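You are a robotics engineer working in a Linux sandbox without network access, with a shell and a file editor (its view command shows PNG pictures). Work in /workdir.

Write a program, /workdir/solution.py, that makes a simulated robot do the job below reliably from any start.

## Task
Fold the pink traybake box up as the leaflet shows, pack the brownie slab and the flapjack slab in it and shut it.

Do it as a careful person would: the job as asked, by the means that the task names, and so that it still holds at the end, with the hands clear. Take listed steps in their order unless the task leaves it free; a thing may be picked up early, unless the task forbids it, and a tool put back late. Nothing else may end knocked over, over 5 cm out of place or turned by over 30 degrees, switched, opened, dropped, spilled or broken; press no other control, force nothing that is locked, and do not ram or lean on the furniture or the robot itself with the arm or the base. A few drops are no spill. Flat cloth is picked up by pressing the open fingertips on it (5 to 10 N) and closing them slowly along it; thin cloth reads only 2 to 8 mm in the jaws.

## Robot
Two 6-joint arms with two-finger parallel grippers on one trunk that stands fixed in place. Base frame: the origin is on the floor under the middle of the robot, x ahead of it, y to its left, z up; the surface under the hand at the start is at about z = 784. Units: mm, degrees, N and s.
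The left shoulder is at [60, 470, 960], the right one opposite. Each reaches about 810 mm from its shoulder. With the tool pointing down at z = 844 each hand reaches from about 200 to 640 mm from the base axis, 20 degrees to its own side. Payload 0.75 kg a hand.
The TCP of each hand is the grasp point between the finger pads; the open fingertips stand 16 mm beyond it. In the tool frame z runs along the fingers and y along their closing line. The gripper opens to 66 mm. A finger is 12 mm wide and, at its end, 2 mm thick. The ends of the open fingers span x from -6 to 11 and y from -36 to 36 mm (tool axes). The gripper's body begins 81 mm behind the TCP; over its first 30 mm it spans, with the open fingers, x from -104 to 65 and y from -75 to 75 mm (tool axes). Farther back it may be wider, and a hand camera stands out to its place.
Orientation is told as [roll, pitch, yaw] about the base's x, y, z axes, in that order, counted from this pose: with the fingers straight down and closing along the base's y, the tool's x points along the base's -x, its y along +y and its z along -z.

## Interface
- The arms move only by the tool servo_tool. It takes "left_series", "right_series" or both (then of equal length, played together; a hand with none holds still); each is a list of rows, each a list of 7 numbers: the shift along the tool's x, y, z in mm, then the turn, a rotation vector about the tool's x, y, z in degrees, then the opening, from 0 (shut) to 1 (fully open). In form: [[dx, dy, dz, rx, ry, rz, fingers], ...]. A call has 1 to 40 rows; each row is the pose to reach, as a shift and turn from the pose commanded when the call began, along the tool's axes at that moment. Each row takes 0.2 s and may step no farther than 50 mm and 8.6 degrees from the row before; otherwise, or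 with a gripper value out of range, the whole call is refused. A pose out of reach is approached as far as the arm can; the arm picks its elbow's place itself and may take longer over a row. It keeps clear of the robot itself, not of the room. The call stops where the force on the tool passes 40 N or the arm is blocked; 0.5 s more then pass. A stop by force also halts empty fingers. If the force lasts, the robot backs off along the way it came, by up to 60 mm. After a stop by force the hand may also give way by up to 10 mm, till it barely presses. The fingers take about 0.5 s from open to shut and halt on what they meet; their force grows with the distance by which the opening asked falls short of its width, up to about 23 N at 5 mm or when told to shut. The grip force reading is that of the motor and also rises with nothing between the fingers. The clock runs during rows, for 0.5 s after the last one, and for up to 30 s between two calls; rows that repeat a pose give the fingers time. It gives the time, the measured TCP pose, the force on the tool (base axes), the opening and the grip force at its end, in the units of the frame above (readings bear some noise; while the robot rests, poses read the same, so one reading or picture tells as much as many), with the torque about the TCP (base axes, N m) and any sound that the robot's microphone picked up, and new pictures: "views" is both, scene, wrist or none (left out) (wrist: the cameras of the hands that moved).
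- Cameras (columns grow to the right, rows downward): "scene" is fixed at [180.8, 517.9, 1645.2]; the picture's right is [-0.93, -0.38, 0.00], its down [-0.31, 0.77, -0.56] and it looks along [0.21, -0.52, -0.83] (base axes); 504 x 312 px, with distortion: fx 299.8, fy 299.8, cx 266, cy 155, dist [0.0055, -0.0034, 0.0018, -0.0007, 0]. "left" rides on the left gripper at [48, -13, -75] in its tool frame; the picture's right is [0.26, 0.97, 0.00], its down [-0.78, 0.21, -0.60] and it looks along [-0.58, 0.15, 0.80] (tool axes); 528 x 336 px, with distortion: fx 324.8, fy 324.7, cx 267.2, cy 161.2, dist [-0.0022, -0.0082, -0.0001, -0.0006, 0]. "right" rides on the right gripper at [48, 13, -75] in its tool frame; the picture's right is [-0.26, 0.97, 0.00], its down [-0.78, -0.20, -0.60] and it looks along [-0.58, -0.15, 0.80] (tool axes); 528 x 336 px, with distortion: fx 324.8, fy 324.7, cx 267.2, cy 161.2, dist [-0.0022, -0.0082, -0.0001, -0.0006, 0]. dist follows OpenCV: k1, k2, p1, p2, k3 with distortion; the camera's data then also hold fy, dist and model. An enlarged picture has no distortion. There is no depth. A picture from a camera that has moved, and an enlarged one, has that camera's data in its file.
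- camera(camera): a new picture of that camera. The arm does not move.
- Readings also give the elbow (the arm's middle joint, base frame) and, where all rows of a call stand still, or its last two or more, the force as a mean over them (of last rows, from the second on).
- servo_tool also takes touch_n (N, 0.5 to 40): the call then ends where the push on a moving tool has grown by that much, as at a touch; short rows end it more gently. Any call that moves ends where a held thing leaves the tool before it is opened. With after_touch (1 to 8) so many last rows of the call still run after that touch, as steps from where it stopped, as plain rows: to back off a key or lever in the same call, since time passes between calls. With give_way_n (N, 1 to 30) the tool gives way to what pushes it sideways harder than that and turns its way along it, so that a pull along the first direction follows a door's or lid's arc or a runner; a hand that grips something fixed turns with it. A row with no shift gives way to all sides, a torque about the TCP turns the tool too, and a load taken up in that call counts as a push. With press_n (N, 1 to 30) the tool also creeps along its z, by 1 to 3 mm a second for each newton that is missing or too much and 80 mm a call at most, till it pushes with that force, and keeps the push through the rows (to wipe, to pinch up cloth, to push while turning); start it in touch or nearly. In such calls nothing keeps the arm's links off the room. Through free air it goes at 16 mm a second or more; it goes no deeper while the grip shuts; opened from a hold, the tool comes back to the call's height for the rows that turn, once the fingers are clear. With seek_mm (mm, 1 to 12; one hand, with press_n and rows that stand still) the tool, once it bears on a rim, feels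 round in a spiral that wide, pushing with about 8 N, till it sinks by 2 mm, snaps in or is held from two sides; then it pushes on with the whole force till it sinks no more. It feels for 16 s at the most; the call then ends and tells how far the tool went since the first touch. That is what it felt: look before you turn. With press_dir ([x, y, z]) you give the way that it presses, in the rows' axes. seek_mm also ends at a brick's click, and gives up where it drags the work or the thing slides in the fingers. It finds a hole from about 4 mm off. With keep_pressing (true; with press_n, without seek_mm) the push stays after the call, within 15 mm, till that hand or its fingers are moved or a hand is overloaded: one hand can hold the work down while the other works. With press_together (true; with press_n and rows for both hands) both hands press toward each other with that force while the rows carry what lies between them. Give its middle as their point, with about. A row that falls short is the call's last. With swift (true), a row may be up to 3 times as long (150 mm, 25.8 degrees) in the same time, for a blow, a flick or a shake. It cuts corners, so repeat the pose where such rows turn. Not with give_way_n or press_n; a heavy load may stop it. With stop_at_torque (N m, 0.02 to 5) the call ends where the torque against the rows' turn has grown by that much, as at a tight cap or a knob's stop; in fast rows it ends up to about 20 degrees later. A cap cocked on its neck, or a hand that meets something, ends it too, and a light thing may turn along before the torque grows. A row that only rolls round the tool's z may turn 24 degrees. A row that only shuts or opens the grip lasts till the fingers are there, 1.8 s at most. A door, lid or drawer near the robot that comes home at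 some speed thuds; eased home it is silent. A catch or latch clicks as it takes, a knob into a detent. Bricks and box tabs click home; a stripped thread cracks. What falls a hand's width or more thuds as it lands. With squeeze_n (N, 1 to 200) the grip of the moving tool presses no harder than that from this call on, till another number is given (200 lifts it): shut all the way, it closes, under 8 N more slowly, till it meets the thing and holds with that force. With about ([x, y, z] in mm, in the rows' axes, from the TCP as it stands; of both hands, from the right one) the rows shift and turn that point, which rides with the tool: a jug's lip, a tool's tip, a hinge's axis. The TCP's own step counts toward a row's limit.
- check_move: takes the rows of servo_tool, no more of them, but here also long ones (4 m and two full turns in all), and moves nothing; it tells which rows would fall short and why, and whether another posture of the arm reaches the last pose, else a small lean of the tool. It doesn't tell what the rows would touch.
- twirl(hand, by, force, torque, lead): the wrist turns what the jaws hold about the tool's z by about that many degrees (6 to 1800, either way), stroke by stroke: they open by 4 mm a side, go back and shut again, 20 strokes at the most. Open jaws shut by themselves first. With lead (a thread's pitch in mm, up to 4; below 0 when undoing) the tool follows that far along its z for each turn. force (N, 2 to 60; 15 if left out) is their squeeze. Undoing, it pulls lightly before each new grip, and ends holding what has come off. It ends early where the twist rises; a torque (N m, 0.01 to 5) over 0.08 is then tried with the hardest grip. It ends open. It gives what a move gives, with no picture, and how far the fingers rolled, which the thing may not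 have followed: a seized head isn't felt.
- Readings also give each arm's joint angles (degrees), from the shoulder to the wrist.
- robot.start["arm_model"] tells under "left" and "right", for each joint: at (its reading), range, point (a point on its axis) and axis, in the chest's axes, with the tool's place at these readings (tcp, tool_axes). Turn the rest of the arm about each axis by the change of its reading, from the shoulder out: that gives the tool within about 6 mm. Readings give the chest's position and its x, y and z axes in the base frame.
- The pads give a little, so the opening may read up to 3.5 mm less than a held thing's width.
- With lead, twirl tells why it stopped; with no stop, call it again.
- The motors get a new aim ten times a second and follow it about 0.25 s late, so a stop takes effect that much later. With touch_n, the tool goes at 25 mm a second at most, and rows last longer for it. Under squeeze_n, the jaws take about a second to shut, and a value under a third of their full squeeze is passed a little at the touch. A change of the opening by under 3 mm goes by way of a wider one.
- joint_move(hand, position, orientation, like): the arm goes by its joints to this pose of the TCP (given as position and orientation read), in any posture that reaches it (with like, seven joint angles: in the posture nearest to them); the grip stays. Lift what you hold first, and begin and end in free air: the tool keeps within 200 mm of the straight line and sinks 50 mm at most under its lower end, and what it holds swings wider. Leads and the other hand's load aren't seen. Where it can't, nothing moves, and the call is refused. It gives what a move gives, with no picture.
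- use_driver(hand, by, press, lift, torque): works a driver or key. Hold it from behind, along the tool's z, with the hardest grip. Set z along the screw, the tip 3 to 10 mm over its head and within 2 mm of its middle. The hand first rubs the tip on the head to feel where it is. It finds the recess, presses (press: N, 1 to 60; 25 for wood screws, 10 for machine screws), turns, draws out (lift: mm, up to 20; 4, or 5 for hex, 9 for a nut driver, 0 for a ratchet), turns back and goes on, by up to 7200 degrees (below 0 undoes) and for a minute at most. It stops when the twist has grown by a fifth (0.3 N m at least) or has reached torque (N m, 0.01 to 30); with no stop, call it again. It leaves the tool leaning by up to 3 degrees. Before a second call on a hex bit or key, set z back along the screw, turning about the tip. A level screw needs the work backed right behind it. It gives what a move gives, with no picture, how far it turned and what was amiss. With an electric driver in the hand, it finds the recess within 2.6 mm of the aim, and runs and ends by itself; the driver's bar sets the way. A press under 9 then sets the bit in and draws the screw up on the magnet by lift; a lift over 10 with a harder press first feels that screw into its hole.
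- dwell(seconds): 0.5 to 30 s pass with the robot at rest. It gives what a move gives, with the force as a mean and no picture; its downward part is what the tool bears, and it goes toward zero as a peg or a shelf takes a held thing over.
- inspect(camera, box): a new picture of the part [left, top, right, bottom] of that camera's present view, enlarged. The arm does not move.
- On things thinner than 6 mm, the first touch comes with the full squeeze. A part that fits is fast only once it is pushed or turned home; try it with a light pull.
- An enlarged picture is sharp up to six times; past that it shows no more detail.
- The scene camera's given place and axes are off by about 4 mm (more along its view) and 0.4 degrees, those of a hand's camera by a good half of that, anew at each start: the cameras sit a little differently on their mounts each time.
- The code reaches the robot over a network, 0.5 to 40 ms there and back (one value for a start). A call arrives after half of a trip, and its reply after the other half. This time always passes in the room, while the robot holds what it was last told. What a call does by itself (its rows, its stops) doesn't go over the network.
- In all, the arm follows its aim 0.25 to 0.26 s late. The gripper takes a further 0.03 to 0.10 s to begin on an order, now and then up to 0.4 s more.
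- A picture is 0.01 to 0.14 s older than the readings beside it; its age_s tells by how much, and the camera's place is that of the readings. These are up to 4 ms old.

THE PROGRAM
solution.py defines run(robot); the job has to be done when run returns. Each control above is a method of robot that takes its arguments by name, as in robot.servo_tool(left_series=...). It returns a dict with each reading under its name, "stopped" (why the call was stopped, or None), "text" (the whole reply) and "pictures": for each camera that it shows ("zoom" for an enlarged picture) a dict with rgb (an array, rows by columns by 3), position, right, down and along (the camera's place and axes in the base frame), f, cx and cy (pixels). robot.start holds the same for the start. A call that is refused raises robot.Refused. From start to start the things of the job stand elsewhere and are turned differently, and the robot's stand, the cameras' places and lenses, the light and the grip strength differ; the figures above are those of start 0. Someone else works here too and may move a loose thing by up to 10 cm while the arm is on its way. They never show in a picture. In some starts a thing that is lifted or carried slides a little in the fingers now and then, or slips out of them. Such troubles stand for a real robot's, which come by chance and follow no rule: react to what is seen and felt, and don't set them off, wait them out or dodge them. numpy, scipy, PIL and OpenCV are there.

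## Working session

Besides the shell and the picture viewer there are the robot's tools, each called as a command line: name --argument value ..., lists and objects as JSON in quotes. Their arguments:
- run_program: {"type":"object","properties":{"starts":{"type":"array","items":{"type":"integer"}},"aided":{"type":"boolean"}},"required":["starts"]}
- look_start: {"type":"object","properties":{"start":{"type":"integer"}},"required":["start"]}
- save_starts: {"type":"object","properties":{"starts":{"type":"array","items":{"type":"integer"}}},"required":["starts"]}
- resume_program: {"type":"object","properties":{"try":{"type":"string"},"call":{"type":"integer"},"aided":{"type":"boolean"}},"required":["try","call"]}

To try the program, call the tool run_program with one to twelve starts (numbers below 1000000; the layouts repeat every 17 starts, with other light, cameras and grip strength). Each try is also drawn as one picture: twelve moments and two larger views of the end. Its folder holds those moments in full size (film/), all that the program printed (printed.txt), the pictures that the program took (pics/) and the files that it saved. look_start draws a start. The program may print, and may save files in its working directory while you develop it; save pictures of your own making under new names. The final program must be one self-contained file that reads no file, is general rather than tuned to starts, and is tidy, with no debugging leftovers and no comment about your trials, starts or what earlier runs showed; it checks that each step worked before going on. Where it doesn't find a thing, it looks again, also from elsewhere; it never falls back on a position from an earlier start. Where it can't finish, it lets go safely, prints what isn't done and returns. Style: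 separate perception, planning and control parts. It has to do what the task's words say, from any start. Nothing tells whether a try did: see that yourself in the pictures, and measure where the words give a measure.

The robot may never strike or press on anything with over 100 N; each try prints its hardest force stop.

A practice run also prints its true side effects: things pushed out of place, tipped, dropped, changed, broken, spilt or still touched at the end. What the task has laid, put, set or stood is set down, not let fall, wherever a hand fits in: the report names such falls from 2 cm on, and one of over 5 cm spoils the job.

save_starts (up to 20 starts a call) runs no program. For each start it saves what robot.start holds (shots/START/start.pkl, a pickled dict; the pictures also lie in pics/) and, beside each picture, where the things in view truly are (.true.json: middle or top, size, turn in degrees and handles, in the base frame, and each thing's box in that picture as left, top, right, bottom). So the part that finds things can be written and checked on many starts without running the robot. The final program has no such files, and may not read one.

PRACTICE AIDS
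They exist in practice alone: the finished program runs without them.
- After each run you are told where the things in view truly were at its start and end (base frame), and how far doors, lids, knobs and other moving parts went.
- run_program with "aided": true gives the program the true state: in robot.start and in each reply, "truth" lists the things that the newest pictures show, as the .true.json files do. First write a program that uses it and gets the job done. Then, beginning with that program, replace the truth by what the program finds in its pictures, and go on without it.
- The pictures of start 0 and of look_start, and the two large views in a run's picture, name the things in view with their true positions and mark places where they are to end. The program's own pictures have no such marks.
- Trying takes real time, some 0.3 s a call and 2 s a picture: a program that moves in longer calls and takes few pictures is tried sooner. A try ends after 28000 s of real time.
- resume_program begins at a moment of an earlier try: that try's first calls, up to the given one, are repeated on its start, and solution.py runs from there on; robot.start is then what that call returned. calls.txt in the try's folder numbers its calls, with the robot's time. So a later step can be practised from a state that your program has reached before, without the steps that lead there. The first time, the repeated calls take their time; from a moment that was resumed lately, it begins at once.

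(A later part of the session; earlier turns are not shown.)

```bash
cd /workdir && cat src/b_perception.py
```

```text
# =============================================================================
# Perception
# =============================================================================

class Picture:
    """A picture with its camera's frame, its colours relative to white, and where the dark robot hides things."""

    def __init__(self, data, frame, doubt):
        """`doubt` tells by how much (mm, degrees) the camera's frame may be off, as seen at what it looks at."""
        self.frame, self.doubt = frame, doubt
        self.focal, self.centre = vec(data["f"], data.get("fy", data["f"])), vec(data["cx"], data["cy"])
        self.distortion = data.get("dist", np.zeros(5))
        rgb = cv2.GaussianBlur(data["rgb"].astype("float32"), (0, 0), 0.6) + 6
        red, blue, light = np.log(rgb[..., 0] / rgb[..., 1]), np.log(rgb[..., 2] / rgb[..., 1]), rgb.mean(2)
        grey = (red < 0.22) & (rgb.max(2) < 250)
        grey &= light >= np.percentile(light[grey], 60) if grey.any() else False
        self.red, self.blue = (tint - (np.median(tint[grey]) if grey.any() else 0) for tint in (red, blue))
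        pink = self.red + 1.5 * np.minimum(cv2.blur(self.blue, (3, 3)) + 0.03, 0)
        card = (pink > 0.3) & (light > 50)
        usual_pink, usual_light = (np.percentile(pink[card], 30), np.median(light[card])) if card.sum() > 300 else (0.45, 150)
        self.pink, self.light = np.clip(pink / usual_pink, 0, 1), light
        dark = ((light < 0.75 * usual_light) & (self.pink < 0.7)).astype("uint8")
        self.hidden = cv2.dilate(cv2.erode(dark, np.ones((5, 5))), np.ones((11, 11))).astype("float32")

    def project(self, points):
        local = self.frame.into(points)
        x, y = np.moveaxis(np.clip(local[..., :2] / np.maximum(local[..., 2:], 1e-3), -1.6, 1.6), -1, 0)
        k1, k2, p1, p2, k3 = self.distortion
        r = x * x + y * y
        scale = 1 + r * (k1 + r * (k2 + r * k3))
        return np.stack([x * scale + 2 * p1 * x * y + p2 * (r + 2 * x * x),
                         y * scale + p1 * (r + 2 * y * y) + 2 * p2 * x * y], -1) * self.focal + self.centre

    def pixel_size(self, point):
        return np.linalg.norm(point - self.frame.p) / self.focal[0]


def sample(layer, pixels, outside=0.0):
    return ndimage.map_coordinates(layer, [pixels[..., 1], pixels[..., 0]], order=1, cval=outside)


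def given_frame(data):
    u, _, v = np.linalg.svd(np.column_stack([data["right"], data["down"], data["along"]]))
    return Frame(vec(*data["position"]), u @ v)


# ---- following the box ------------------------------------------------------

Box = namedtuple("Box", "frame angles")
CREASES = list(PANELS)[1:]


def _rim_table():
    """Points along the flat panels' edges: place, the way out of the card, panel, and whether it is a cut edge."""
    slot = np.array([(26.5, -66.7), (63.3, -66.7), (63.3, -71.5), (26.5, -71.5)])
    rings = [(i, panel.outline, 1) for i, panel in enumerate(PANELS.values())] + [(0, slot * (sx, 1), -1) for sx in (1, -1)]
    rows = []
    for index, ring, solid in rings:
        name = list(PANELS)[index]
        hinged = [panel for key, panel in PANELS.items() if panel.parent and name in (key, panel.parent)]
        sense = solid * np.sign(cv2.contourArea(ring.astype("float32"), True))
        for a, b in zip(lifted(ring, 0), lifted(np.roll(ring, -1, 0), 0)):
            length = np.linalg.norm(b - a)
            cut = all(max(abs((end - panel.hinge) @ panel.outward) for end in (a, b)) > 1 for panel in hinged)
            if length > 8:
                rows += [(a + s * unit(b - a), sense * np.cross(unit(b - a), EZ), index, cut)
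                         for s in np.linspace(3, length - 3, int(length / 4))]
    return map(np.array, zip(*rows))


def hangs_on(name, crease):
    return name is not None and (name == crease or hangs_on(PANELS[name].parent, crease))


RIM, RIM_OUT, RIM_PANEL, RIM_CUT = _rim_table()
BORDERS = [ConvexHull(panel.outline).equations for panel in PANELS.values()]
MOVED_BY = np.array([[hangs_on(name, crease) for crease in CREASES] for name in PANELS])
Rims = namedtuple("Rims", "points across along panel")


def visible_rims(box, picture):
    """The rim points at which a picture should show the pink end, with the ways across and along the rim."""
    frames = [box.frame.times(frame) for frame in panel_frames(box.angles).values()]
    eye = picture.frame.p
    origins, axes = (np.array(part)[RIM_PANEL] for part in zip(*frames))
    normal, outward = axes[:, :, 2], np.einsum("nij,nj->ni", axes, RIM_OUT)
    middle = np.einsum("nij,nj->ni", axes, RIM + CARD / 2 * EZ) + origins
    sight = units(eye - middle)
    slant = np.sum(sight * normal, 1, keepdims=True)
    points, along = middle + np.sign(slant) * CARD / 2 * normal, np.cross(normal, outward)
    across = np.sign(slant) * units(np.cross(along, sight))
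    hidden, backed = np.zeros((2, len(points)), bool)
    for index, (frame, border) in enumerate(zip(frames, BORDERS)):
        start = frame.into(eye)
        rays = frame.into([points, points + 4 * across]) - start
        t = (CARD / 2 - start[2]) / (rays[..., 2] + 1e-9)
        outside = ((start[:2] + t[..., None] * rays[..., :2]) @ border[:, :2].T + border[:, 2]).max(-1)
        hidden |= (outside[0] < 2) & (t[0] > 0) & (t[0] < 1) & (RIM_PANEL != index)
        backed |= (outside[1] < 1) & (t[1] > 0)
    cut_shows = RIM_CUT & (2 * np.sum((middle - points) * across, 1) > max(picture.pixel_size(box.frame.p), 1.0))
    keep = ~hidden & (cut_shows | ~backed) & (np.abs(slant[:, 0]) > 0.1)
    return Rims(points[keep], across[keep], along[keep], RIM_PANEL[keep])


def find_rims(picture, rims, reach):
    """Where across each rim, within `reach` mm, the pink falls off most: offset, fall, and whether the place shows."""
    step = max(0.7 * picture.pixel_size(rims.points.mean(0)), 0.45) if len(rims.points) else 1.0
    count = int(reach / step) + 4
    offsets = np.arange(-count, count + 1) * step
    start, end, beside = picture.project(rims.points + np.array([0 * rims.along, rims.across, 1.3 * rims.along]))
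    pixels = start[:, None] + offsets[:, None] * (end - start)[:, None]
    pink = np.mean([sample(picture.pink, pixels + k * (beside - start)[:, None]) for k in (-1, 0, 1)], 0)
    shows = sample(picture.hidden, pixels, 1.0) == 0
    fall, offsets = (pink[:, :-4] - pink[:, 4:]) * (shows[:, :-4] & shows[:, 4:]), offsets[2:-2]
    best = 1 + np.argmax((fall * (1 - 0.35 * (offsets / offsets[-1]) ** 2))[:, 1:-1], 1)
    before, peak, after = (fall[np.arange(len(fall)), best + k] for k in (-1, 0, 1))
    offset = offsets[best] + step / 2 * np.clip((before - after) / np.minimum(before - 2 * peak + after, -1e-6), -2, 2)
    return offset, peak * (peak >= np.maximum(before, after)), shows[:, count - 2] & shows[:, count + 2]


def support(box, pictures, crease):
    """How well the pictures bear out the rims that hang on a crease."""
    total = 0.0
    for picture in pictures:
        rims = visible_rims(box, picture)
        rims = Rims(*(part[MOVED_BY[rims.panel, CREASES.index(crease)]] for part in rims))
        offset, fall, shows = find_rims(picture, rims, 2.5)
        total += np.sum((np.minimum(fall, 0.6) / (1 + (offset / 4) ** 2) - 0.2)[shows])
    return total


def search_angle(box, pictures, crease):
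    """Tries all angles of one crease; the inner wall's takes the narrow wall top along."""
    def turned(by):
        share = 0.45 * (crease == "inner wall")
        return box._replace(angles={**box.angles, crease: box.angles[crease] + (1 - share) * by,
                                    "wall top": box.angles["wall top"] + share * by})

    now = box.angles[crease] + box.angles["wall top"] * (crease == "inner wall")
    low, high = (-3 if PANELS[crease].parent == "base" else -33), (185 if crease == "inner wall" else 125)
    turns = [by for by in np.arange(-210, 210, 3.5) if low < now + by < high or by == 0]
    return turned(max(turns, key=lambda by: support(turned(by), pictures, crease) - min(abs(by) / 10, 2)))


def search_place(box, pictures, reach):
    """Tries places and turns of the whole box within `reach` mm, on ever finer grids."""
    step = reach / 6
    while True:
        grid = np.array(list(product(range(-6, 7), range(-6, 7), [0]))) * step
        turns = np.arange(-5, 6) * step / 3.3
        scores = np.zeros((len(turns), len(grid)))
        for picture in pictures:
            rims = visible_rims(box, picture)
            pairs = rims.points[::3] - box.frame.p + np.multiply.outer([-0.8 * step, 0.8 * step], rims.across[::3])
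            for score, by in zip(scores, turns):
                pixels = picture.project(pairs[:, None] @ about_z(by).T + grid[:, None] + box.frame.p)
                inner, outer = sample(picture.pink, pixels)
                score += np.sum((inner - outer - 0.1) * (sample(picture.hidden, pixels[1], 1.0) == 0), 1)
        i, j = np.unravel_index(np.argmax(scores - np.linalg.norm(grid, axis=1) / reach), scores.shape)
        box = box._replace(frame=Frame(box.frame.p + grid[j], about_z(turns[i]) @ box.frame.R))
        if step < 4:
            return box
        step /= 2.7


Fit = namedtuple("Fit", "box covariance shown matched")


def fit(box, pictures, doubts, reaches=(7, 4, 2.5, 2.5)):
    """Moves the box, its creases and the pictures' frames till the rims lie on the edges that the pictures show.

    `doubts` are the spreads of the box's x, y and yaw and of each crease. The result tells the covariance of these
    and of each picture's shift and turn, and for each panel how many rim points showed and how many matched.
    """
    spreads = np.concatenate([doubts] + [np.repeat(picture.doubt, 3) for picture in pictures])
    change = np.zeros(len(spreads))
    for reach in reaches:
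        rows, offsets, noises, panels, shown = [], [], [], [], np.zeros(len(PANELS))
        frames = [box.frame.times(frame) for frame in panel_frames(box.angles).values()][1:]
        hinges = [(frame.out(PANELS[name].hinge), frame.R @ np.cross(PANELS[name].outward, EZ))
                  for name, frame in zip(CREASES, frames)]
        for i, picture in enumerate(pictures):
            rims = visible_rims(box, picture)
            offset, fall, shows = find_rims(picture, rims, reach)
            lever = [np.radians(np.cross(rims.points - origin, rims.across)) @ axis
                     for origin, axis in [(box.frame.p, EZ), *hinges, (aim_point(picture.frame), np.eye(3))]]
            row = np.zeros((len(offset), len(spreads)))
            row[:, :len(doubts)] = np.column_stack([rims.across[:, :2], lever[0], np.transpose(lever[1:-1]) * MOVED_BY[rims.panel]])
            row[:, len(doubts) + 6 * i:][:, :6] = -np.column_stack([rims.across, lever[-1]])
            found = fall > 0.25
            rows.append(row[found]), offsets.append(offset[found]), panels.append(rims.panel[found])
            noises.append(0.4 + 0.5 * np.linalg.norm(rims.points[found] - picture.frame.p, axis=1) / picture.focal[0])
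            shown += np.bincount(rims.panel[shows | found], minlength=len(PANELS))
        rows, offsets, noises, panels = map(np.concatenate, (rows, offsets, noises, panels))
        step = np.zeros(len(spreads))
        for width in np.geomspace(reach, max(reach / 5, 0.8), 6):
            weights = 1 / noises ** 2 / (1 + ((offsets - rows @ step) / width) ** 2) ** 2
            covariance = np.linalg.inv(rows.T * weights @ rows + np.diag(spreads ** -2.0))
            step = covariance @ (rows.T * weights @ offsets - change / spreads ** 2)
        change += step
        box = Box(Frame(box.frame.p + (*step[:2], 0), about_z(step[2]) @ box.frame.R),
                  {name: box.angles[name] + by for name, by in zip(CREASES, step[3:])})
        for picture, (shift, tilt) in zip(pictures, step[len(doubts):].reshape(-1, 2, 3)):
            pivot, R = aim_point(picture.frame), turn(tilt)
            picture.frame = Frame(pivot + shift - R @ pivot, R).times(picture.frame)
    matched = np.bincount(panels[np.abs(offsets - rows @ step) < 1.5 * noises], minlength=len(PANELS))
    return Fit(box, covariance, shown, matched)


def aim_point(camera):
    """The point of a camera's axis about which its frame is taken to be off: at the fingertips, or at the table."""
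    height = camera.p[2] - TABLE_Z
    return camera.out(EZ * (100 if height < 600 else -height / camera.R[2, 2]))
```

```bash
cd /workdir && cat src/c_planning.py
```

```text
# =============================================================================
# Planning
# =============================================================================

class Pose(namedtuple("Pose", "p R gap force", defaults=(OPEN, np.zeros(3)))):
    """Where the fingertips' midpoint is, the tool's axes, the opening, and the force that the hand is to exert."""

    def placed(self, frame):
        return Pose(frame.out(self.p), frame.R @ self.R, self.gap, frame.R @ self.force)

    def shifted(self, x=0.0, y=0.0, z=0.0):
        return self._replace(p=self.p + (x, y, z))

    def at_height(self, z):
        return self.shifted(z=z - self.p[2])

    def opened(self, gap):
        return self._replace(gap=gap)

    def pressing(self, newtons):
        return self._replace(force=-newtons * EZ)

    def toward(self, other, t):
        return Pose(self.p + t * (other.p - self.p), self.R @ turn(t * turn_of(self.R.T @ other.R)),
                    self.gap + t * (other.gap - self.gap), self.force + t * (other.force - self.force))


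def facing(camera, lean_x=0.0, lean_y=0.0):
    """Tool axes with the hand's camera at this bearing and the wrist leaning toward +x and +y by these angles."""
    return turn([-lean_y, lean_x, 0]) @ about_z(camera - 180) @ DOWN


def parked(hand):
    return Pose(vec(340, -430 * MIRROR[hand], TABLE_Z + 220), facing(180))


def within_reach(hand, pose):
    """A pose in the base frame, leaned toward the shoulder by as much as the arm's length needs."""
    R, axis = pose.R, unit(np.cross(pose.R[:, 2], pose.p - SHOULDER[hand]))
    for lean in range(1, 60):
        if np.linalg.norm(pose.p - (WRIST_TO_TCP + TIP[2]) * R[:, 2] - SHOULDER[hand]) < 588:
            break
        R = turn(axis * lean) @ pose.R
    return pose._replace(R=R)


def ease(hand, pose):
    """The least margin, in mm or degrees, that a pose in the base frame leaves to the arm's limits and the stand."""
    tool = Frame(pose.p - pose.R @ TIP, pose.R)
    q = joints_for(hand, tool)
    corners = np.vstack(hand_corners(pose.gap)) @ pose.R.T + pose.p
    return min(595 - np.linalg.norm(tool.out(-WRIST_TO_TCP * EZ) - SHOULDER[hand]), q[4] - 12, 120 - q[4],
               135 - abs(q[3]), 160 - abs(q[5]),
               np.maximum(corners[:, 0] - STAND_FRONT, corners[:, 2] - STAND_TOP).min() - 10)


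def finger_at(point, R, side, gap=OPEN):
    """The pose with the tip of one finger at a point."""
    return Pose(point - side * gap / 2 * R[:, 1], R, gap)


def resting_on(point, R, gap=0.0):
    """The pose with the fingertips over a point and their lowest corner at its height."""
    corners = np.vstack(hand_corners(gap)[:2]) @ R.T
    return Pose(vec(*point) - corners[:, 2].min() * EZ, R, gap)


def against(name, angles, spot, R, gap, sides, push=0.0):
    """The pose in which the given fingers bear on the outside of a panel, their tips at or behind a spot of it."""
    frame = panel_frames(angles)[name]
    normal = frame.R[:, 2]
    pose = finger_at(frame.out([*spot, 0]), R, np.mean(sides), gap)
    ends = np.vstack([(FINGER.points[:4] + gap / 2 * EY) * (1, side, 1) for side in sides])
    pose = pose.shifted(*(-normal * frame.into(ends @ R.T + pose.p)[:, 2].max()))
    rim = frame.out(lifted(rim_points(PANELS[name].outline, 2.0), 0))
    back = np.arange(0, 40, 0.25)
    local = (rim - pose.p + back[:, None, None] * normal) @ R
    clear = np.min([finger_distance(local, gap, side) for side in sides], (0, 2)) >= 0
    return pose.shifted(*(-normal * back[np.argmax(clear)]))._replace(force=push * normal)


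def spot_on(name, along, out):
    """The point of a flat panel at a place along its crease and a distance out from it."""
    panel = PANELS[name]
    return (panel.hinge + panel.outward * out + np.abs(np.cross(panel.outward, EZ)) * along)[:2]


class Pinch:
    """Lifts a flat panel: one fingertip stands just inside the crease, the other grips the free edge, the hand rolls."""

    START_ROLL = -2.5  # sets the outer fingertip a card's thickness lower than the inner one

    def __init__(self, name, along, width, camera):
        self.outward = PANELS[name].outward
        self.upright = facing(camera)
        self.inner_side = -np.sign(self.upright[:, 1] @ self.outward)
        self.foot = vec(*spot_on(name, along, (width - OPEN) / 2), CARD)

    def pose(self, roll=START_ROLL, gap=OPEN):
        R = turn(np.cross(self.outward, EZ) * roll) @ self.upright
        return finger_at(self.foot + self.outward * (OPEN - gap) / 2, R, self.inner_side, gap)


def scoop(name, stages, along, width, leans, push):
    """Paths that slip one finger under a raised free edge, and carry the panel through stages of crease angles."""
    outward = PANELS[name].outward
    side = np.sign(leans[0][:, 1] @ outward)
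    edge = panel_frames(stages[0])[name].out([*spot_on(name, along, width), 0])
    low = vec(edge[0], edge[1], max(2.5, edge[2] - 14))
    entry = [finger_at(low + outward * reach, leans[0], side) for reach in (11, -4)]
    spot = spot_on(name, along, width - 11)
    return entry, [against(name, angles, spot, R, OPEN, [side], push) for angles, R in zip(stages[1:], leans[1:])]


def blend(*stages, step=10.0):
    """Sets of crease angles that lead through the given ones in small steps."""
    out = [stages[0]]
    for goal in stages[1:]:
        start = out[-1]
        count = int(np.ceil(max(abs(goal[name] - start[name]) for name in goal) / step))
        out += [{**start, **{name: start[name] + (goal[name] - start[name]) * i / count for name in goal}}
                for i in range(1, count + 1)]
    return out


def side_fold(side, angles, to):
    name = f"{side} side"
    sx = PANELS[name].outward[0]
    stages = blend(angles, {name: 132}, {name: to})
    entry, path = scoop(name, stages, 54, 59.2, [facing(90, 20 * sx, 10 + 4 * sx)] * len(stages), 4.0)
    return entry, [pose._replace(force=pose.force * np.interp(stage[name], (132, 145), (1, 3)))
                   for pose, stage in zip(path, stages[1:])]


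def ear_fold(name, angles, to):
    """One finger's inner face turns an ear in. It bears low on the ear, so that the side wall doesn't tip instead."""
    wall = PANELS[name].parent
    sx, sy = np.sign(PANELS[name].outline[0])
    stages = blend({**angles, name: angles[name] - 14}, {name: 10, wall: 85}, {name: to, wall: 89}, step=12)
    camera = 180 - 90 * sx * sy
    side = np.sign(facing(camera)[0, 1] * sx)
    path = []
    for stage in stages:
        R = facing(camera + sx * sy * np.interp(stage[name], (0, 40, 140), (0, 40, 96)), 6 * sx, 9)
        path.append(against(name, stage, spot_on(name, 99 * sx, 46), R, 56.0, [side], 1.5 * (stage[name] > 0)))
    return path


def front_raise(angles):
    stages = blend(angles, {"front wall": 24, "wall top": 9, "inner wall": angles["inner wall"] + 12},
                   {"front wall": 88, "wall top": 12, "inner wall": 24}, step=8)
    return scoop("inner wall", stages, -12, 55.6, [facing(180, x, y) for x, y in np.linspace((-3, -26), (-14, -50), len(stages))], 2.0)


def front_roll(angles):
    """One finger turns the inner wall over and down; the other comes down outside the front wall and keeps it upright."""
    def spot(stage):
        frame = panel_frames(stage)["inner wall"]
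        return frame.out([*spot_on("inner wall", -8, 42), 0]), frame.R[:, 2]

    R = facing(180, -10, -36)
    path = [finger_at(spot(stage)[0], R, 1, 50.0)
            for stage in blend(angles, {"front wall": 82, "wall top": 12, "inner wall": 22}, step=13)]
    for fold, wall, lean in ((52, 87, 36), (70, 88, 34), (90, 88, 28), (110, 88, 18), (130, 89, 8), (148, 90, -1)):
        tip, inward = spot({"front wall": wall, "wall top": fold / 2, "inner wall": fold / 2})
        pose = finger_at(tip, facing(180, -10, -lean), 1, min((tip[1] + 77.9 + 40 * cos(wall)) / cos(lean), OPEN))
        path.append(pose.pressing(-3 * inward[2]))
    return path


def wall_squeeze(lean, gap=0.0):
    return Pose(vec(-8, -71, 25), facing(180, -10, -lean), gap)


def glide(start, goal, count):
    """Level frames that lead from one to another."""
    return [Frame(start.p + t * (goal.p - start.p), about_z(start.yaw + t * wrap(goal.yaw - start.yaw)))
            for t in np.linspace(0, 1, count)]


def slab_grip(slab, place):
    """The easiest way to carry a slab level: its margin, the frames that it goes through, and the hand's pose in them."""
    ways = []
    for flip in (0, 180):
        frames = glide(slab.times(Frame(np.zeros(3), about_z(flip))), place, 12)
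        for camera, lean, roll in product((90, -90), (18, 24, 30), (0, -4, 4)):
            grip = resting_on((0, 2, 5), facing(camera, roll, -lean), SLAB[0])
            margin = min(ease("right", grip.shifted(z=60).placed(frame)) for frame in frames)
            ways.append((min(margin, 12) - lean / 30 - abs(roll) / 2 - abs(wrap(place.yaw - frames[0].yaw)) / 180, frames, grip))
    return max(ways, key=lambda way: way[0])


def wing_fold(side, angles, to):
    name = f"{side} wing"
    sx = PANELS[name].outward[0]
    stages = blend(angles, {name: to})
    leans = [facing(90, x * sx, y) for x, y in np.linspace((20, 4), (32, 17), len(stages))]
    return scoop(name, stages, 234, 51.3, leans, 4.0)


def flap_fold(angles, to):
    stages = blend(angles, {"flap": to})
    return scoop("flap", stages, 0, 49.6, [facing(180, 0, 26)] * len(stages), 4.0)


def flap_lift(angles):
    """The jaws hold the standing flap and lift the lid by it."""
    path = []
    for stage in blend(angles, {"back wall": 30, "lid": 16, "flap": 50}, step=6):
        lean = 90 - stage["back wall"] - stage["lid"] - stage["flap"]
        path.append(Pose(panel_frames(stage)["flap"].out([*spot_on("flap", 0, 24), CARD / 2]), facing(180, 0, lean), 0.0))
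    return path


def back_raise(angles):
    stages = blend(angles, {"back wall": 18, "lid": 24}, {"back wall": 88, "lid": 26}, step=7)
    entry, path = scoop("lid", stages, 0, 143.1, [facing(180, -4, 48)] * len(stages), 1.3)
    return [entry[0].shifted(y=36), entry[1].shifted(y=-4)], path


def lid_hold(lid, back=90.0, brace=0.0):
    """The upper finger bears on the lid; once that is well over, the lower one stands behind the back wall."""
    frame = panel_frames({"back wall": back, "lid": lid})["lid"]
    tip = frame.out([*spot_on("lid", 0, 59), 0])
    lean = min(np.interp(back + lid, (50, 110, 150), (65, 52, 36)), np.degrees(np.arccos(np.clip((79 - tip[1]) / OPEN, 0, 1))))
    return finger_at(tip, facing(180, -4, lean), -1)._replace(
        force=np.interp(back + lid, (55, 110), (0, 3.6)) * frame.R[:, 2] - brace * EY)


def front_brace(push=0.0):
    return Pose(vec(0, -79.5, 50), facing(180, -6, -55), 0.0, push * EY)


def flap_tuck(lid, flap, push):
    """The shut fingertips bear on the flap, pushing toward the lid's crease so that the flap turns and not the lid."""
    angles = {"back wall": 90, "lid": lid, "flap": flap}
    pose = against("flap", angles, spot_on("flap", 0, 29), front_brace().R, 0.0, [1, -1])
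    return pose._replace(force=push * unit(panel_frames(angles)["lid"].out(PANELS["lid"].hinge) - pose.p))
```

```bash
cd /workdir && cat src/d_control.py src/e_job.py
```

```text
# =============================================================================
# Control
# =============================================================================

class Trouble(Exception):
    """A step didn't work."""


def tool_frame(reading, hand):
    roll, pitch, yaw = reading[f"{hand}_orientation"]
    return Frame(vec(*reading[f"{hand}_position"]), about_z(yaw) @ about_y(pitch) @ turn(roll * EX) @ DOWN)


def roll_pitch_yaw(R):
    M = R @ DOWN
    return bearing(vec(M[2, 2], np.hypot(M[0, 0], M[1, 0]), M[0, 0]), vec(M[2, 1], -M[2, 0], M[1, 0])).tolist()


class Arm:
    """Turns wanted poses into commands that allow for the soft joints' sag, friction and give."""

    FRICTION = vec(0.11, 0.0, 0.42, 0.19, 0.2, 0.24)  # degrees by which a moving joint trails
    LOADED_FRICTION = vec(0, 0.78, 0, 0, 0, 0)  # and more of that for each degree of sag
    GIVE = vec(0.75, 0.216, 0.252, 0.73, 1.0, 5.0)  # degrees per N m
    SAG = np.array([[0, 0, 0, 0], [1, 0.45, 0.15, 0], [0, 0.5, 0.05, 0], [0, 0, 0.48, -0.07], [0, 0, 0.35, -0.04],
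                    [0, 0, 0, -0.15]])

    def __init__(self, hand, reading):
        self.hand, self.model = hand, ArmModel(hand)
        self.read(reading)
        self.restart(tool_frame(reading, hand), self.width, exact=False)

    def read(self, reading):
        joints = np.delete(reading[f"{self.hand}_joint angles"], 2)
        from_tool = joints_for(self.hand, tool_frame(reading, self.hand))
        self.joints = (joints + from_tool) / 2 if np.abs(joints - from_tool).max() < 0.5 else joints
        self.width = reading[f"{self.hand}_grip_width"]

    def restart(self, commanded, gap, exact):
        """Carries on from where the arm is; `exact` tells whether the commanded frame is known or only guessed."""
        self.exact = exact
        self.commanded, self.aim, self.trim, self.way = commanded, self.joints, np.zeros(6), np.zeros(6)
        self.pose = Pose(*self.tips, min(gap, OPEN))

    @property
    def tips(self):
        return self.model.tips(self.joints)

    def command(self, pose, moving=True):
        """The tool frame to ask for next, so that the hand gets to a pose."""
        aim = self.model.readings_for(pose)
        links = chain(self.hand, aim)
        torque = np.cross(links.axes, (pose.p - links.points) / 1000) @ pose.force
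        sag = np.sum(gravity_levers(links) * self.SAG, 1)
        give = self.GIVE * torque
        aim = aim + give
        self.way = np.clip(self.way + (aim - self.aim) / 0.05, -1, 1) * moving
        self.aim, self.pose = aim, pose
        return chain(self.hand, aim - sag + (self.FRICTION + self.LOADED_FRICTION * np.abs(sag - give)) * self.way + self.trim).tool


class Rig:
    """Moves both arms along paths of true poses in the base frame."""

    MAX_ROWS, MAX_SHIFT, MAX_TURN = 40, 48.0, 8.3

    def __init__(self, robot):
        self.robot, self.reply, self.carrying = robot, robot.start, False
        self.arms = {hand: Arm(hand, robot.start) for hand in HANDS}

    def take(self, reply):
        self.reply = reply
        for arm in self.arms.values():
            arm.read(reply)

    def move(self, left=None, right=None, step=30.0, spin=6.5, **options):
        """Runs the hands through their poses together, by `step` mm and `spin` degrees a row at most."""
        paths = {hand: [self.arms[hand].pose] + path for hand, path in zip(HANDS, (left, right)) if path}
        poses = {hand: [] for hand in paths}
        for i in range(1, max(map(len, paths.values()))):
            legs = {hand: (path[min(i, len(path)) - 1], path[min(i, len(path) - 1)]) for hand, path in paths.items()}
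            count = int(np.ceil(max(max(np.linalg.norm(b.p - a.p) / step, np.linalg.norm(turn_of(a.R.T @ b.R)) / spin,
                                        np.linalg.norm(b.force - a.force) / 7, abs(b.gap - a.gap) / 34, 1)
                                    for a, b in legs.values())))
            for hand, (a, b) in legs.items():
                poses[hand] += [a.toward(b, k / count) for k in range(1, count + 1)]
        for hand, path in poses.items():
            if not all(reachable(self.arms[hand].model, pose) for pose in path):
                raise Trouble(f"the {hand} hand can't reach that far")
        commands = {}
        for hand, path in poses.items():
            arm = self.arms[hand]
            commands[hand] = [Pose(*arm.command(pose), pose.gap) for pose in path + path[-1:]]
            commands[hand].append(Pose(*arm.command(path[-1], moving=False), path[-1].gap))
        self._send(commands, options)

    def _within_limits(self, commands):
        """Splits the steps that are longer than a row may be."""
        out = {hand: [Pose(*self.arms[hand].commanded, path[0].gap)] for hand, path in commands.items()}
        for row in zip(*commands.values()):
            legs = [(path[-1], goal) for path, goal in zip(out.values(), row)]
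            count = int(np.ceil(max(max(np.linalg.norm(b.p - a.p) / self.MAX_SHIFT,
                                        np.linalg.norm(turn_of(a.R.T @ b.R)) / self.MAX_TURN, 1) for a, b in legs)))
            for path, (a, b) in zip(out.values(), legs):
                path += [a.toward(b, k / count) for k in range(1, count + 1)]
        return {hand: path[1:] for hand, path in out.items()}

    def _send(self, commands, options):
        while any(commands.values()):
            commands, series = self._within_limits(commands), {}
            for hand, path in commands.items():
                start = self.arms[hand].commanded
                series[hand] = np.array([[*start.into(pose.p), *turn_of(start.R.T @ pose.R),
                                          np.clip(pose.gap / OPEN, 0, 1)] for pose in path[:self.MAX_ROWS]])
            small_turn = np.all([np.linalg.norm(rows[:, 3:6], axis=1) < 45 for rows in series.values()], 0)
            count = len(small_turn) if small_turn.all() else int(np.argmin(small_turn))
            self.take(self.robot.servo_tool(
                **{f"{hand}_series": rows[:count].tolist() for hand, rows in series.items()}, **options))
            stop = self.reply["stopped"] or ("a pose was out of reach" if "out of reach" in self.reply["text"] else "")
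            if "left the tool" in stop and not self.carrying:
                commands = self._after_stop(commands, int(re.search(r"\d+", stop).group()))
            elif stop:
                for hand, arm in self.arms.items():
                    arm.restart(tool_frame(self.reply, hand), arm.width, exact=False)
                raise Trouble(stop)
            else:
                for hand, path in commands.items():
                    self.arms[hand].commanded = Frame(*path[count - 1][:2])
                    del path[:count]

    def _after_stop(self, commands, row):
        """What both hands still have to do when a panel, leaving a finger, has stopped a call and slackened them."""
        rest = {hand: path[row:] or path[-1:] for hand, path in commands.items()}
        count = max(map(len, rest.values()))
        for hand, arm in self.arms.items():
            rest.setdefault(hand, [Pose(*arm.commanded, arm.pose.gap)] * count)
            arm.commanded, arm.exact = tool_frame(self.reply, hand), False
        return rest

    def swing(self, **goals):
        """Takes hands through free air to far poses, turning each joint evenly."""
        for hand in goals:
            if not self.arms[hand].exact:
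                self.jump(hand, self.arms[hand].pose)
            self.arms[hand].trim = np.zeros(6)
        goals = {hand: within_reach(hand, goal) for hand, goal in goals.items()}
        ends = {hand: (self.arms[hand].model.readings_for(self.arms[hand].pose),
                       self.arms[hand].model.readings_for(goal)) for hand, goal in goals.items()}
        count = int(max(np.abs((b - a) / (4, 4, 6, 7, 7, 7)).max() for a, b in ends.values())) + 1
        paths = {}
        for hand, (a, b) in ends.items():
            start, goal = self.arms[hand].pose, goals[hand]
            paths[hand] = [within_reach(hand, Pose(start.p + t * (goal.p - start.p), self.arms[hand].model.tips(a + t * (b - a)).R, goal.gap))
                           for t in np.arange(1, count + 1) / count]
        self.move(**paths, step=42, spin=8)

    def jump(self, hand, pose):
        """A joint move through free air, after which the commanded pose is known exactly."""
        arm = self.arms[hand]
        tool = arm.command(pose.opened(arm.pose.gap), moving=False)
        self.take(self.robot.joint_move(hand=hand, position=tool.p.tolist(), orientation=roll_pitch_yaw(tool.R),
                                        like=np.insert(joints_for(hand, tool), 2, 0).tolist()))
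        arm.restart(tool, arm.pose.gap, exact=True)

    def settle(self, *hands):
        """Takes out what the hands, in free air, still miss their poses by."""
        for hand in hands:
            arm = self.arms[hand]
            miss = arm.aim - arm.joints
            arm.trim, arm.aim = arm.trim + miss, arm.joints
        self.move(**{hand: [self.arms[hand].pose] for hand in hands})

    def wait(self, seconds):
        self.take(self.robot.dwell(seconds=seconds))


class Job:
    CLEAR = 110.0  # fingertip height at which a hand passes over the walls
    GENTLE = 3.5  # squeeze that holds a slab without denting it
    HOLD = 18.0  # force with which a hand holds the box down

    def __init__(self, robot):
        self.rig = Rig(robot)
        self.box = None
        self.angles = {name: 0.0 for name in PANELS if name != "base"}

    # ---- moves in the box's frame ----

    def pose(self, hand):
        return self.rig.arms[hand].pose.placed(self.box.inverse())

    def move(self, hand, *path, **options):
        self.rig.move(**{hand: [pose.placed(self.box) for pose in path]}, **options)

    def rise(self, hand, height=CLEAR):
        pose = self.pose(hand).pressing(0)
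        if pose.p[2] < height - 1:
            above = within_reach(hand, pose.at_height(height).placed(self.box)).placed(self.box.inverse())
            self.move(hand, pose, pose.shifted(z=8), above)

    def hover(self, hand, pose, height=CLEAR):
        self.rise(hand, height)
        self.rig.swing(**{hand: pose.at_height(height).placed(self.box)})

    def hold(self, hand, x, y, R, force=HOLD):
        pose = resting_on((x, y, CARD), R)
        self.hover(hand, pose)
        self.move(hand, pose.shifted(z=14), pose.shifted(z=5), pose, pose.pressing(force))

    def park(self, *hands):
        self.rig.swing(**{hand: parked(hand) for hand in hands})

    # ---- steps ----

    def survey(self):
        for hand in HANDS:
            self.rig.jump(hand, parked(hand))
        self.look()

    def square_up(self):
        goal = Frame.on_table(395, 185, 0)
        self.hold("left", 0, 170, facing(180, -10, 15), 8)
        self.hold("right", 0, -115, facing(200, -15, -30), 8)
        self.slide(goal, HANDS)
        for hand in HANDS:
            self.rise(hand)
        self.park("right")
        self.look()

    def slide(self, goal, hands):
        """Drags the box over the table by the hands that press on it."""
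        frames = glide(self.box, goal, 6)
        paths = {}
        for hand in hands:
            path = [self.pose(hand).placed(frame) for frame in frames]
            drag = TABLE_FRICTION * -path[0].force[2] * unit(path[-1].p - path[0].p)
            paths[hand] = [pose._replace(force=pose.force + drag) for pose in path] + path[-1:]
        self.rig.move(**paths, step=12, spin=3)
        self.box = goal

    def pinch(self, name, along, width, camera, roll):
        self.moving = [name]
        plan = Pinch(name, along, width, camera)
        down = plan.pose()
        self.hover("left", down, 70)
        self.move("left", down.shifted(z=18), down.shifted(z=10))
        self.rig.settle("left")
        self.move("left", down.shifted(z=3), down, down.pressing(20), step=5)
        self.move("left", *[down.pressing(20).opened(0)] * 2, squeeze_n=12)
        gap = self.rig.arms["left"].width
        self.move("left", *[plan.pose(a, gap).pressing(18).opened(0) for a in np.linspace(0, roll, int(roll / 3))])
        self.look()
        self.rig.wait(3)
        loose = plan.pose(roll)
        self.move("left", loose.pressing(8), loose.pressing(8), loose, loose.shifted(z=10), plan.pose().shifted(z=70), squeeze_n=200)
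        self.look()

    def start_creases(self):
        self.pinch("near side", 0, 59.2, 90, 31)
        self.pinch("far side", 0, 59.2, 90, 31)
        self.pinch("inner wall", -12, 55.6, 180, 31)

    def sweep(self, hand, entry, path, seconds, height=CLEAR):
        self.hover(hand, entry[0], height)
        self.move(hand, entry[0].shifted(z=22), entry[0].shifted(z=10))
        self.rig.settle(hand)
        self.move(hand, *entry, *path[:2], step=4)
        self.move(hand, *path[2:], step=15)
        self.look()
        self.rig.wait(seconds)

    def fold_sides(self):
        self.hover("left", Pose(vec(-80, 90, 0), facing(90)))
        self.hold("right", 0, -50, facing(-90, -4, -42))
        for side in ("near", "far"):
            self.moving = [f"{side} side"]
            entry, path = side_fold(side, self.angles, 151)
            self.sweep("left", entry, path, 12)
            self.move("left", *path[:5:-1])
            self.look()
            self.rise("left")

    def fold_ear(self, name, to, seconds):
        self.moving = [name]
        path = ear_fold(name, self.angles, to)
        self.hover("left", path[0], 90)
        self.move("left", *path, step=15)
        self.look()
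        self.rig.wait(seconds)
        self.move("left", *path[:len(path) // 2 - 1:-1])
        self.look()
        self.rise("left", 90)

    def fold_back_ears(self):
        for side in ("far", "near"):
            self.fold_ear(f"{side} back ear", 160, 8)

    def fold_front_ears(self):
        for side, x in (("near", 55), ("far", -55)):
            self.hover("left", Pose(vec(0, 40, 0), facing(180, 0, 10)), 100)
            self.hold("right", x, -130, facing(180, 0, -40))
            self.fold_ear(f"{side} front ear", 160, 8)

    def right_sides(self):
        for side, sx in (("far", 1), ("near", -1)):
            name = f"{side} side"
            self.moving = [name]
            R = facing(90, 0, 10)
            path = [against(name, {name: a}, spot_on(name, 0, 46), R, 50.0, [sx], push) for a, push in ((70, 0), (84, 1), (94, 2))]
            self.hover("left", path[0], 85)
            self.move("left", *path)
            self.look()
            self.move("left", path[0])
            self.look()
            self.rise("left", 85)

    def raise_front(self):
        self.hold("left", 0, 27, facing(135, 0, 8))
        self.rise("right")
        self.look()
        self.moving = ["front wall", "wall top", "inner wall"]
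        entry, path = front_raise(self.angles)
        self.sweep("right", entry, path, 8)
        self.move("right", *path[:len(path) // 2:-1], path[len(path) // 2].shifted(y=-20))
        self.look()

    def bring_over(self):
        goal = Frame.on_table(395, 70, 0)
        self.rig.swing(right=Pose(vec(-12, -190, 130), facing(180, -6, -25)).placed(goal))
        self.move("left", self.pose("left").pressing(10))
        self.slide(goal, ["left"])
        self.hold("left", 0, 102, facing(135, 0, 20))
        self.look()

    def roll_front(self):
        path = front_roll(self.angles)
        self.move("right", path[0].shifted(y=-25))
        self.rig.settle("right")
        self.move("right", *path, step=10)
        self.move("right", wall_squeeze(2, 22).shifted(y=4), wall_squeeze(6, 12))
        for _ in range(3):
            self.move("right", wall_squeeze(14), wall_squeeze(14), wall_squeeze(-2))
            if self.rig.arms["right"].width < 10.5:
                break
        self.move("right", *[wall_squeeze(0, 30)] * 2)
        self.rise("right", 90)
        self.look()

    def pack_slab(self, name, x):
        margin, frames, grip = slab_grip(self.slabs[name], self.box.times(Frame(vec(x, 2, CARD), np.eye(3))))
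        path = [grip.placed(frame).placed(self.box.inverse()).opened(SLAB[0] - 6) for frame in frames]
        take, put = path[0].opened(OPEN), path[-1]
        self.hover("right", take, 80)
        self.move("right", take.shifted(z=36), take.shifted(z=24))
        self.rig.settle("right")
        self.move("right", take, step=12)
        self.move("right", *path[:1] * 3, squeeze_n=self.GENTLE)
        self.look()
        self.move("right", *[pose.at_height(85) for pose in path])
        self.rig.settle("right")
        self.move("right", put.shifted(z=36), put.shifted(z=24))
        self.rig.settle("right")
        self.move("right", put.pressing(1), step=8)
        self.look()
        self.move("right", *[put.opened(SLAB[0] + 5)] * 2, squeeze_n=200)
        self.rise("right", 85)
        self.look()

    def pack(self):
        self.hover("left", Pose(vec(0, 220, 0), facing(180)))
        self.look()
        self.pack_slab("brownie", -27.5)
        self.pack_slab("flapjack", 26.5)

    def pull_in(self):
        grip = wall_squeeze(0, 32).at_height(36)
        self.hover("right", grip, 85)
        self.move("right", grip)
        self.move("right", grip.opened(0), grip.opened(0))
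        self.slide(Frame.on_table(405, -35, 0), ["right"])
        self.move("right", grip, grip)
        self.rise("right", 85)
        self.look()

    def start_lid_creases(self):
        self.pinch("near wing", 224, 51.3, 90, 30)
        self.pinch("far wing", 224, 51.3, 90, 30)
        self.pinch("flap", 0, 49.6, 180, 30)

    def fold_lid_panels(self):
        self.hold("right", 0, 147, facing(180, -8, -23))
        for side in ("near", "far"):
            self.moving = [f"{side} wing"]
            entry, path = wing_fold(side, self.angles, 160)
            self.sweep("left", entry, path, 10)
            self.move("left", *path[:5:-1])
            self.look()
            self.rise("left", 85)
        self.moving = ["flap"]
        entry, path = flap_fold(self.angles, 110)
        self.sweep("left", entry, path, 8)
        self.move("left", *path[:2:-1])
        self.look()

    def both(self, left, right, **options):
        self.rig.move(*[[pose.placed(self.box) for pose in path] for path in (left, right)], **options)

    def raise_back(self):
        grip = wall_squeeze(0, 26).at_height(32)
        self.hover("right", grip, 85)
        self.look()
        self.move("right", grip)
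        self.move("right", grip.opened(0), grip.opened(0), grip.opened(0).pressing(6))
        self.moving = ["back wall", "lid", "flap", "near wing", "far wing"]
        path = flap_lift(self.angles)
        self.move("left", path[0].opened(30))
        self.move("left", path[0], path[0])
        self.move("left", *path, step=15)
        self.look()
        self.rig.wait(3)
        self.move("left", *[path[-1].opened(OPEN)] * 3)
        self.look()
        entry, path = back_raise(self.angles)
        self.sweep("left", entry, path, 8, 170)
        self.move("left", *path[:len(path) // 2 - 2:-1], path[len(path) // 2 - 1].shifted(y=80, z=10))
        self.move("right", grip, grip)
        self.rise("right", 80)
        self.look()

    def lower_lid(self):
        assert self.angles["back wall"] > 38
        brace = front_brace()
        self.move("right", brace.shifted(y=-25, z=35), brace.shifted(y=-8))
        stages = blend({**self.angles, "back wall": self.angles["back wall"] - 4}, {"back wall": 90, "lid": 20}, {"lid": 60}, step=8)
        path = [lid_hold(stage["lid"], stage["back wall"]) for stage in stages]
        self.move("left", path[0].shifted(y=130, z=100), path[0].shifted(y=60, z=25), path[0])
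        self.rig.settle(*HANDS)
        self.both(path, [front_brace(max(0, -pose.force[1] - 1)) for pose in path], step=8)
        self.move("right", brace.shifted(y=-12))
        self.look()

    def tuck_flap(self):
        lid, flap = self.angles["lid"] + self.angles["back wall"] - 90, self.angles["flap"]
        start = flap_tuck(lid, flap - 22, 0)
        self.move("right", front_brace().shifted(y=-35), start.shifted(y=-40), start)
        self.rig.settle("right")
        steps = np.linspace(0, 1, 7)
        self.both([lid_hold(60, brace=5 * t) for t in steps], [flap_tuck(lid + t * (62 - lid), flap + t * (110 - flap), 6.5 * t) for t in steps], step=5)
        self.look()
        self.both([lid_hold(a, brace=5) for a in (65, 70, 75)], [flap_tuck(a, 110, 6.5) for a in (65, 70, 75)], step=5)
        self.look()
        self.both([lid_hold(76)] * 2, [flap_tuck(75, 100, 0), flap_tuck(75, 100, 0).shifted(y=-25, z=12)], step=8)
        self.look()

    def press_lid(self):
        self.move("left", *[lid_hold(a) for a in (80, 85, 90)], lid_hold(90).pressing(14), step=5)
        self.look()
        self.rig.wait(12)
        self.move("left", lid_hold(90).pressing(0), lid_hold(90).pressing(0).shifted(y=6, z=15), step=4)
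        self.look()
        self.rise("left", 120)
        self.rig.wait(10)
        self.look()
```

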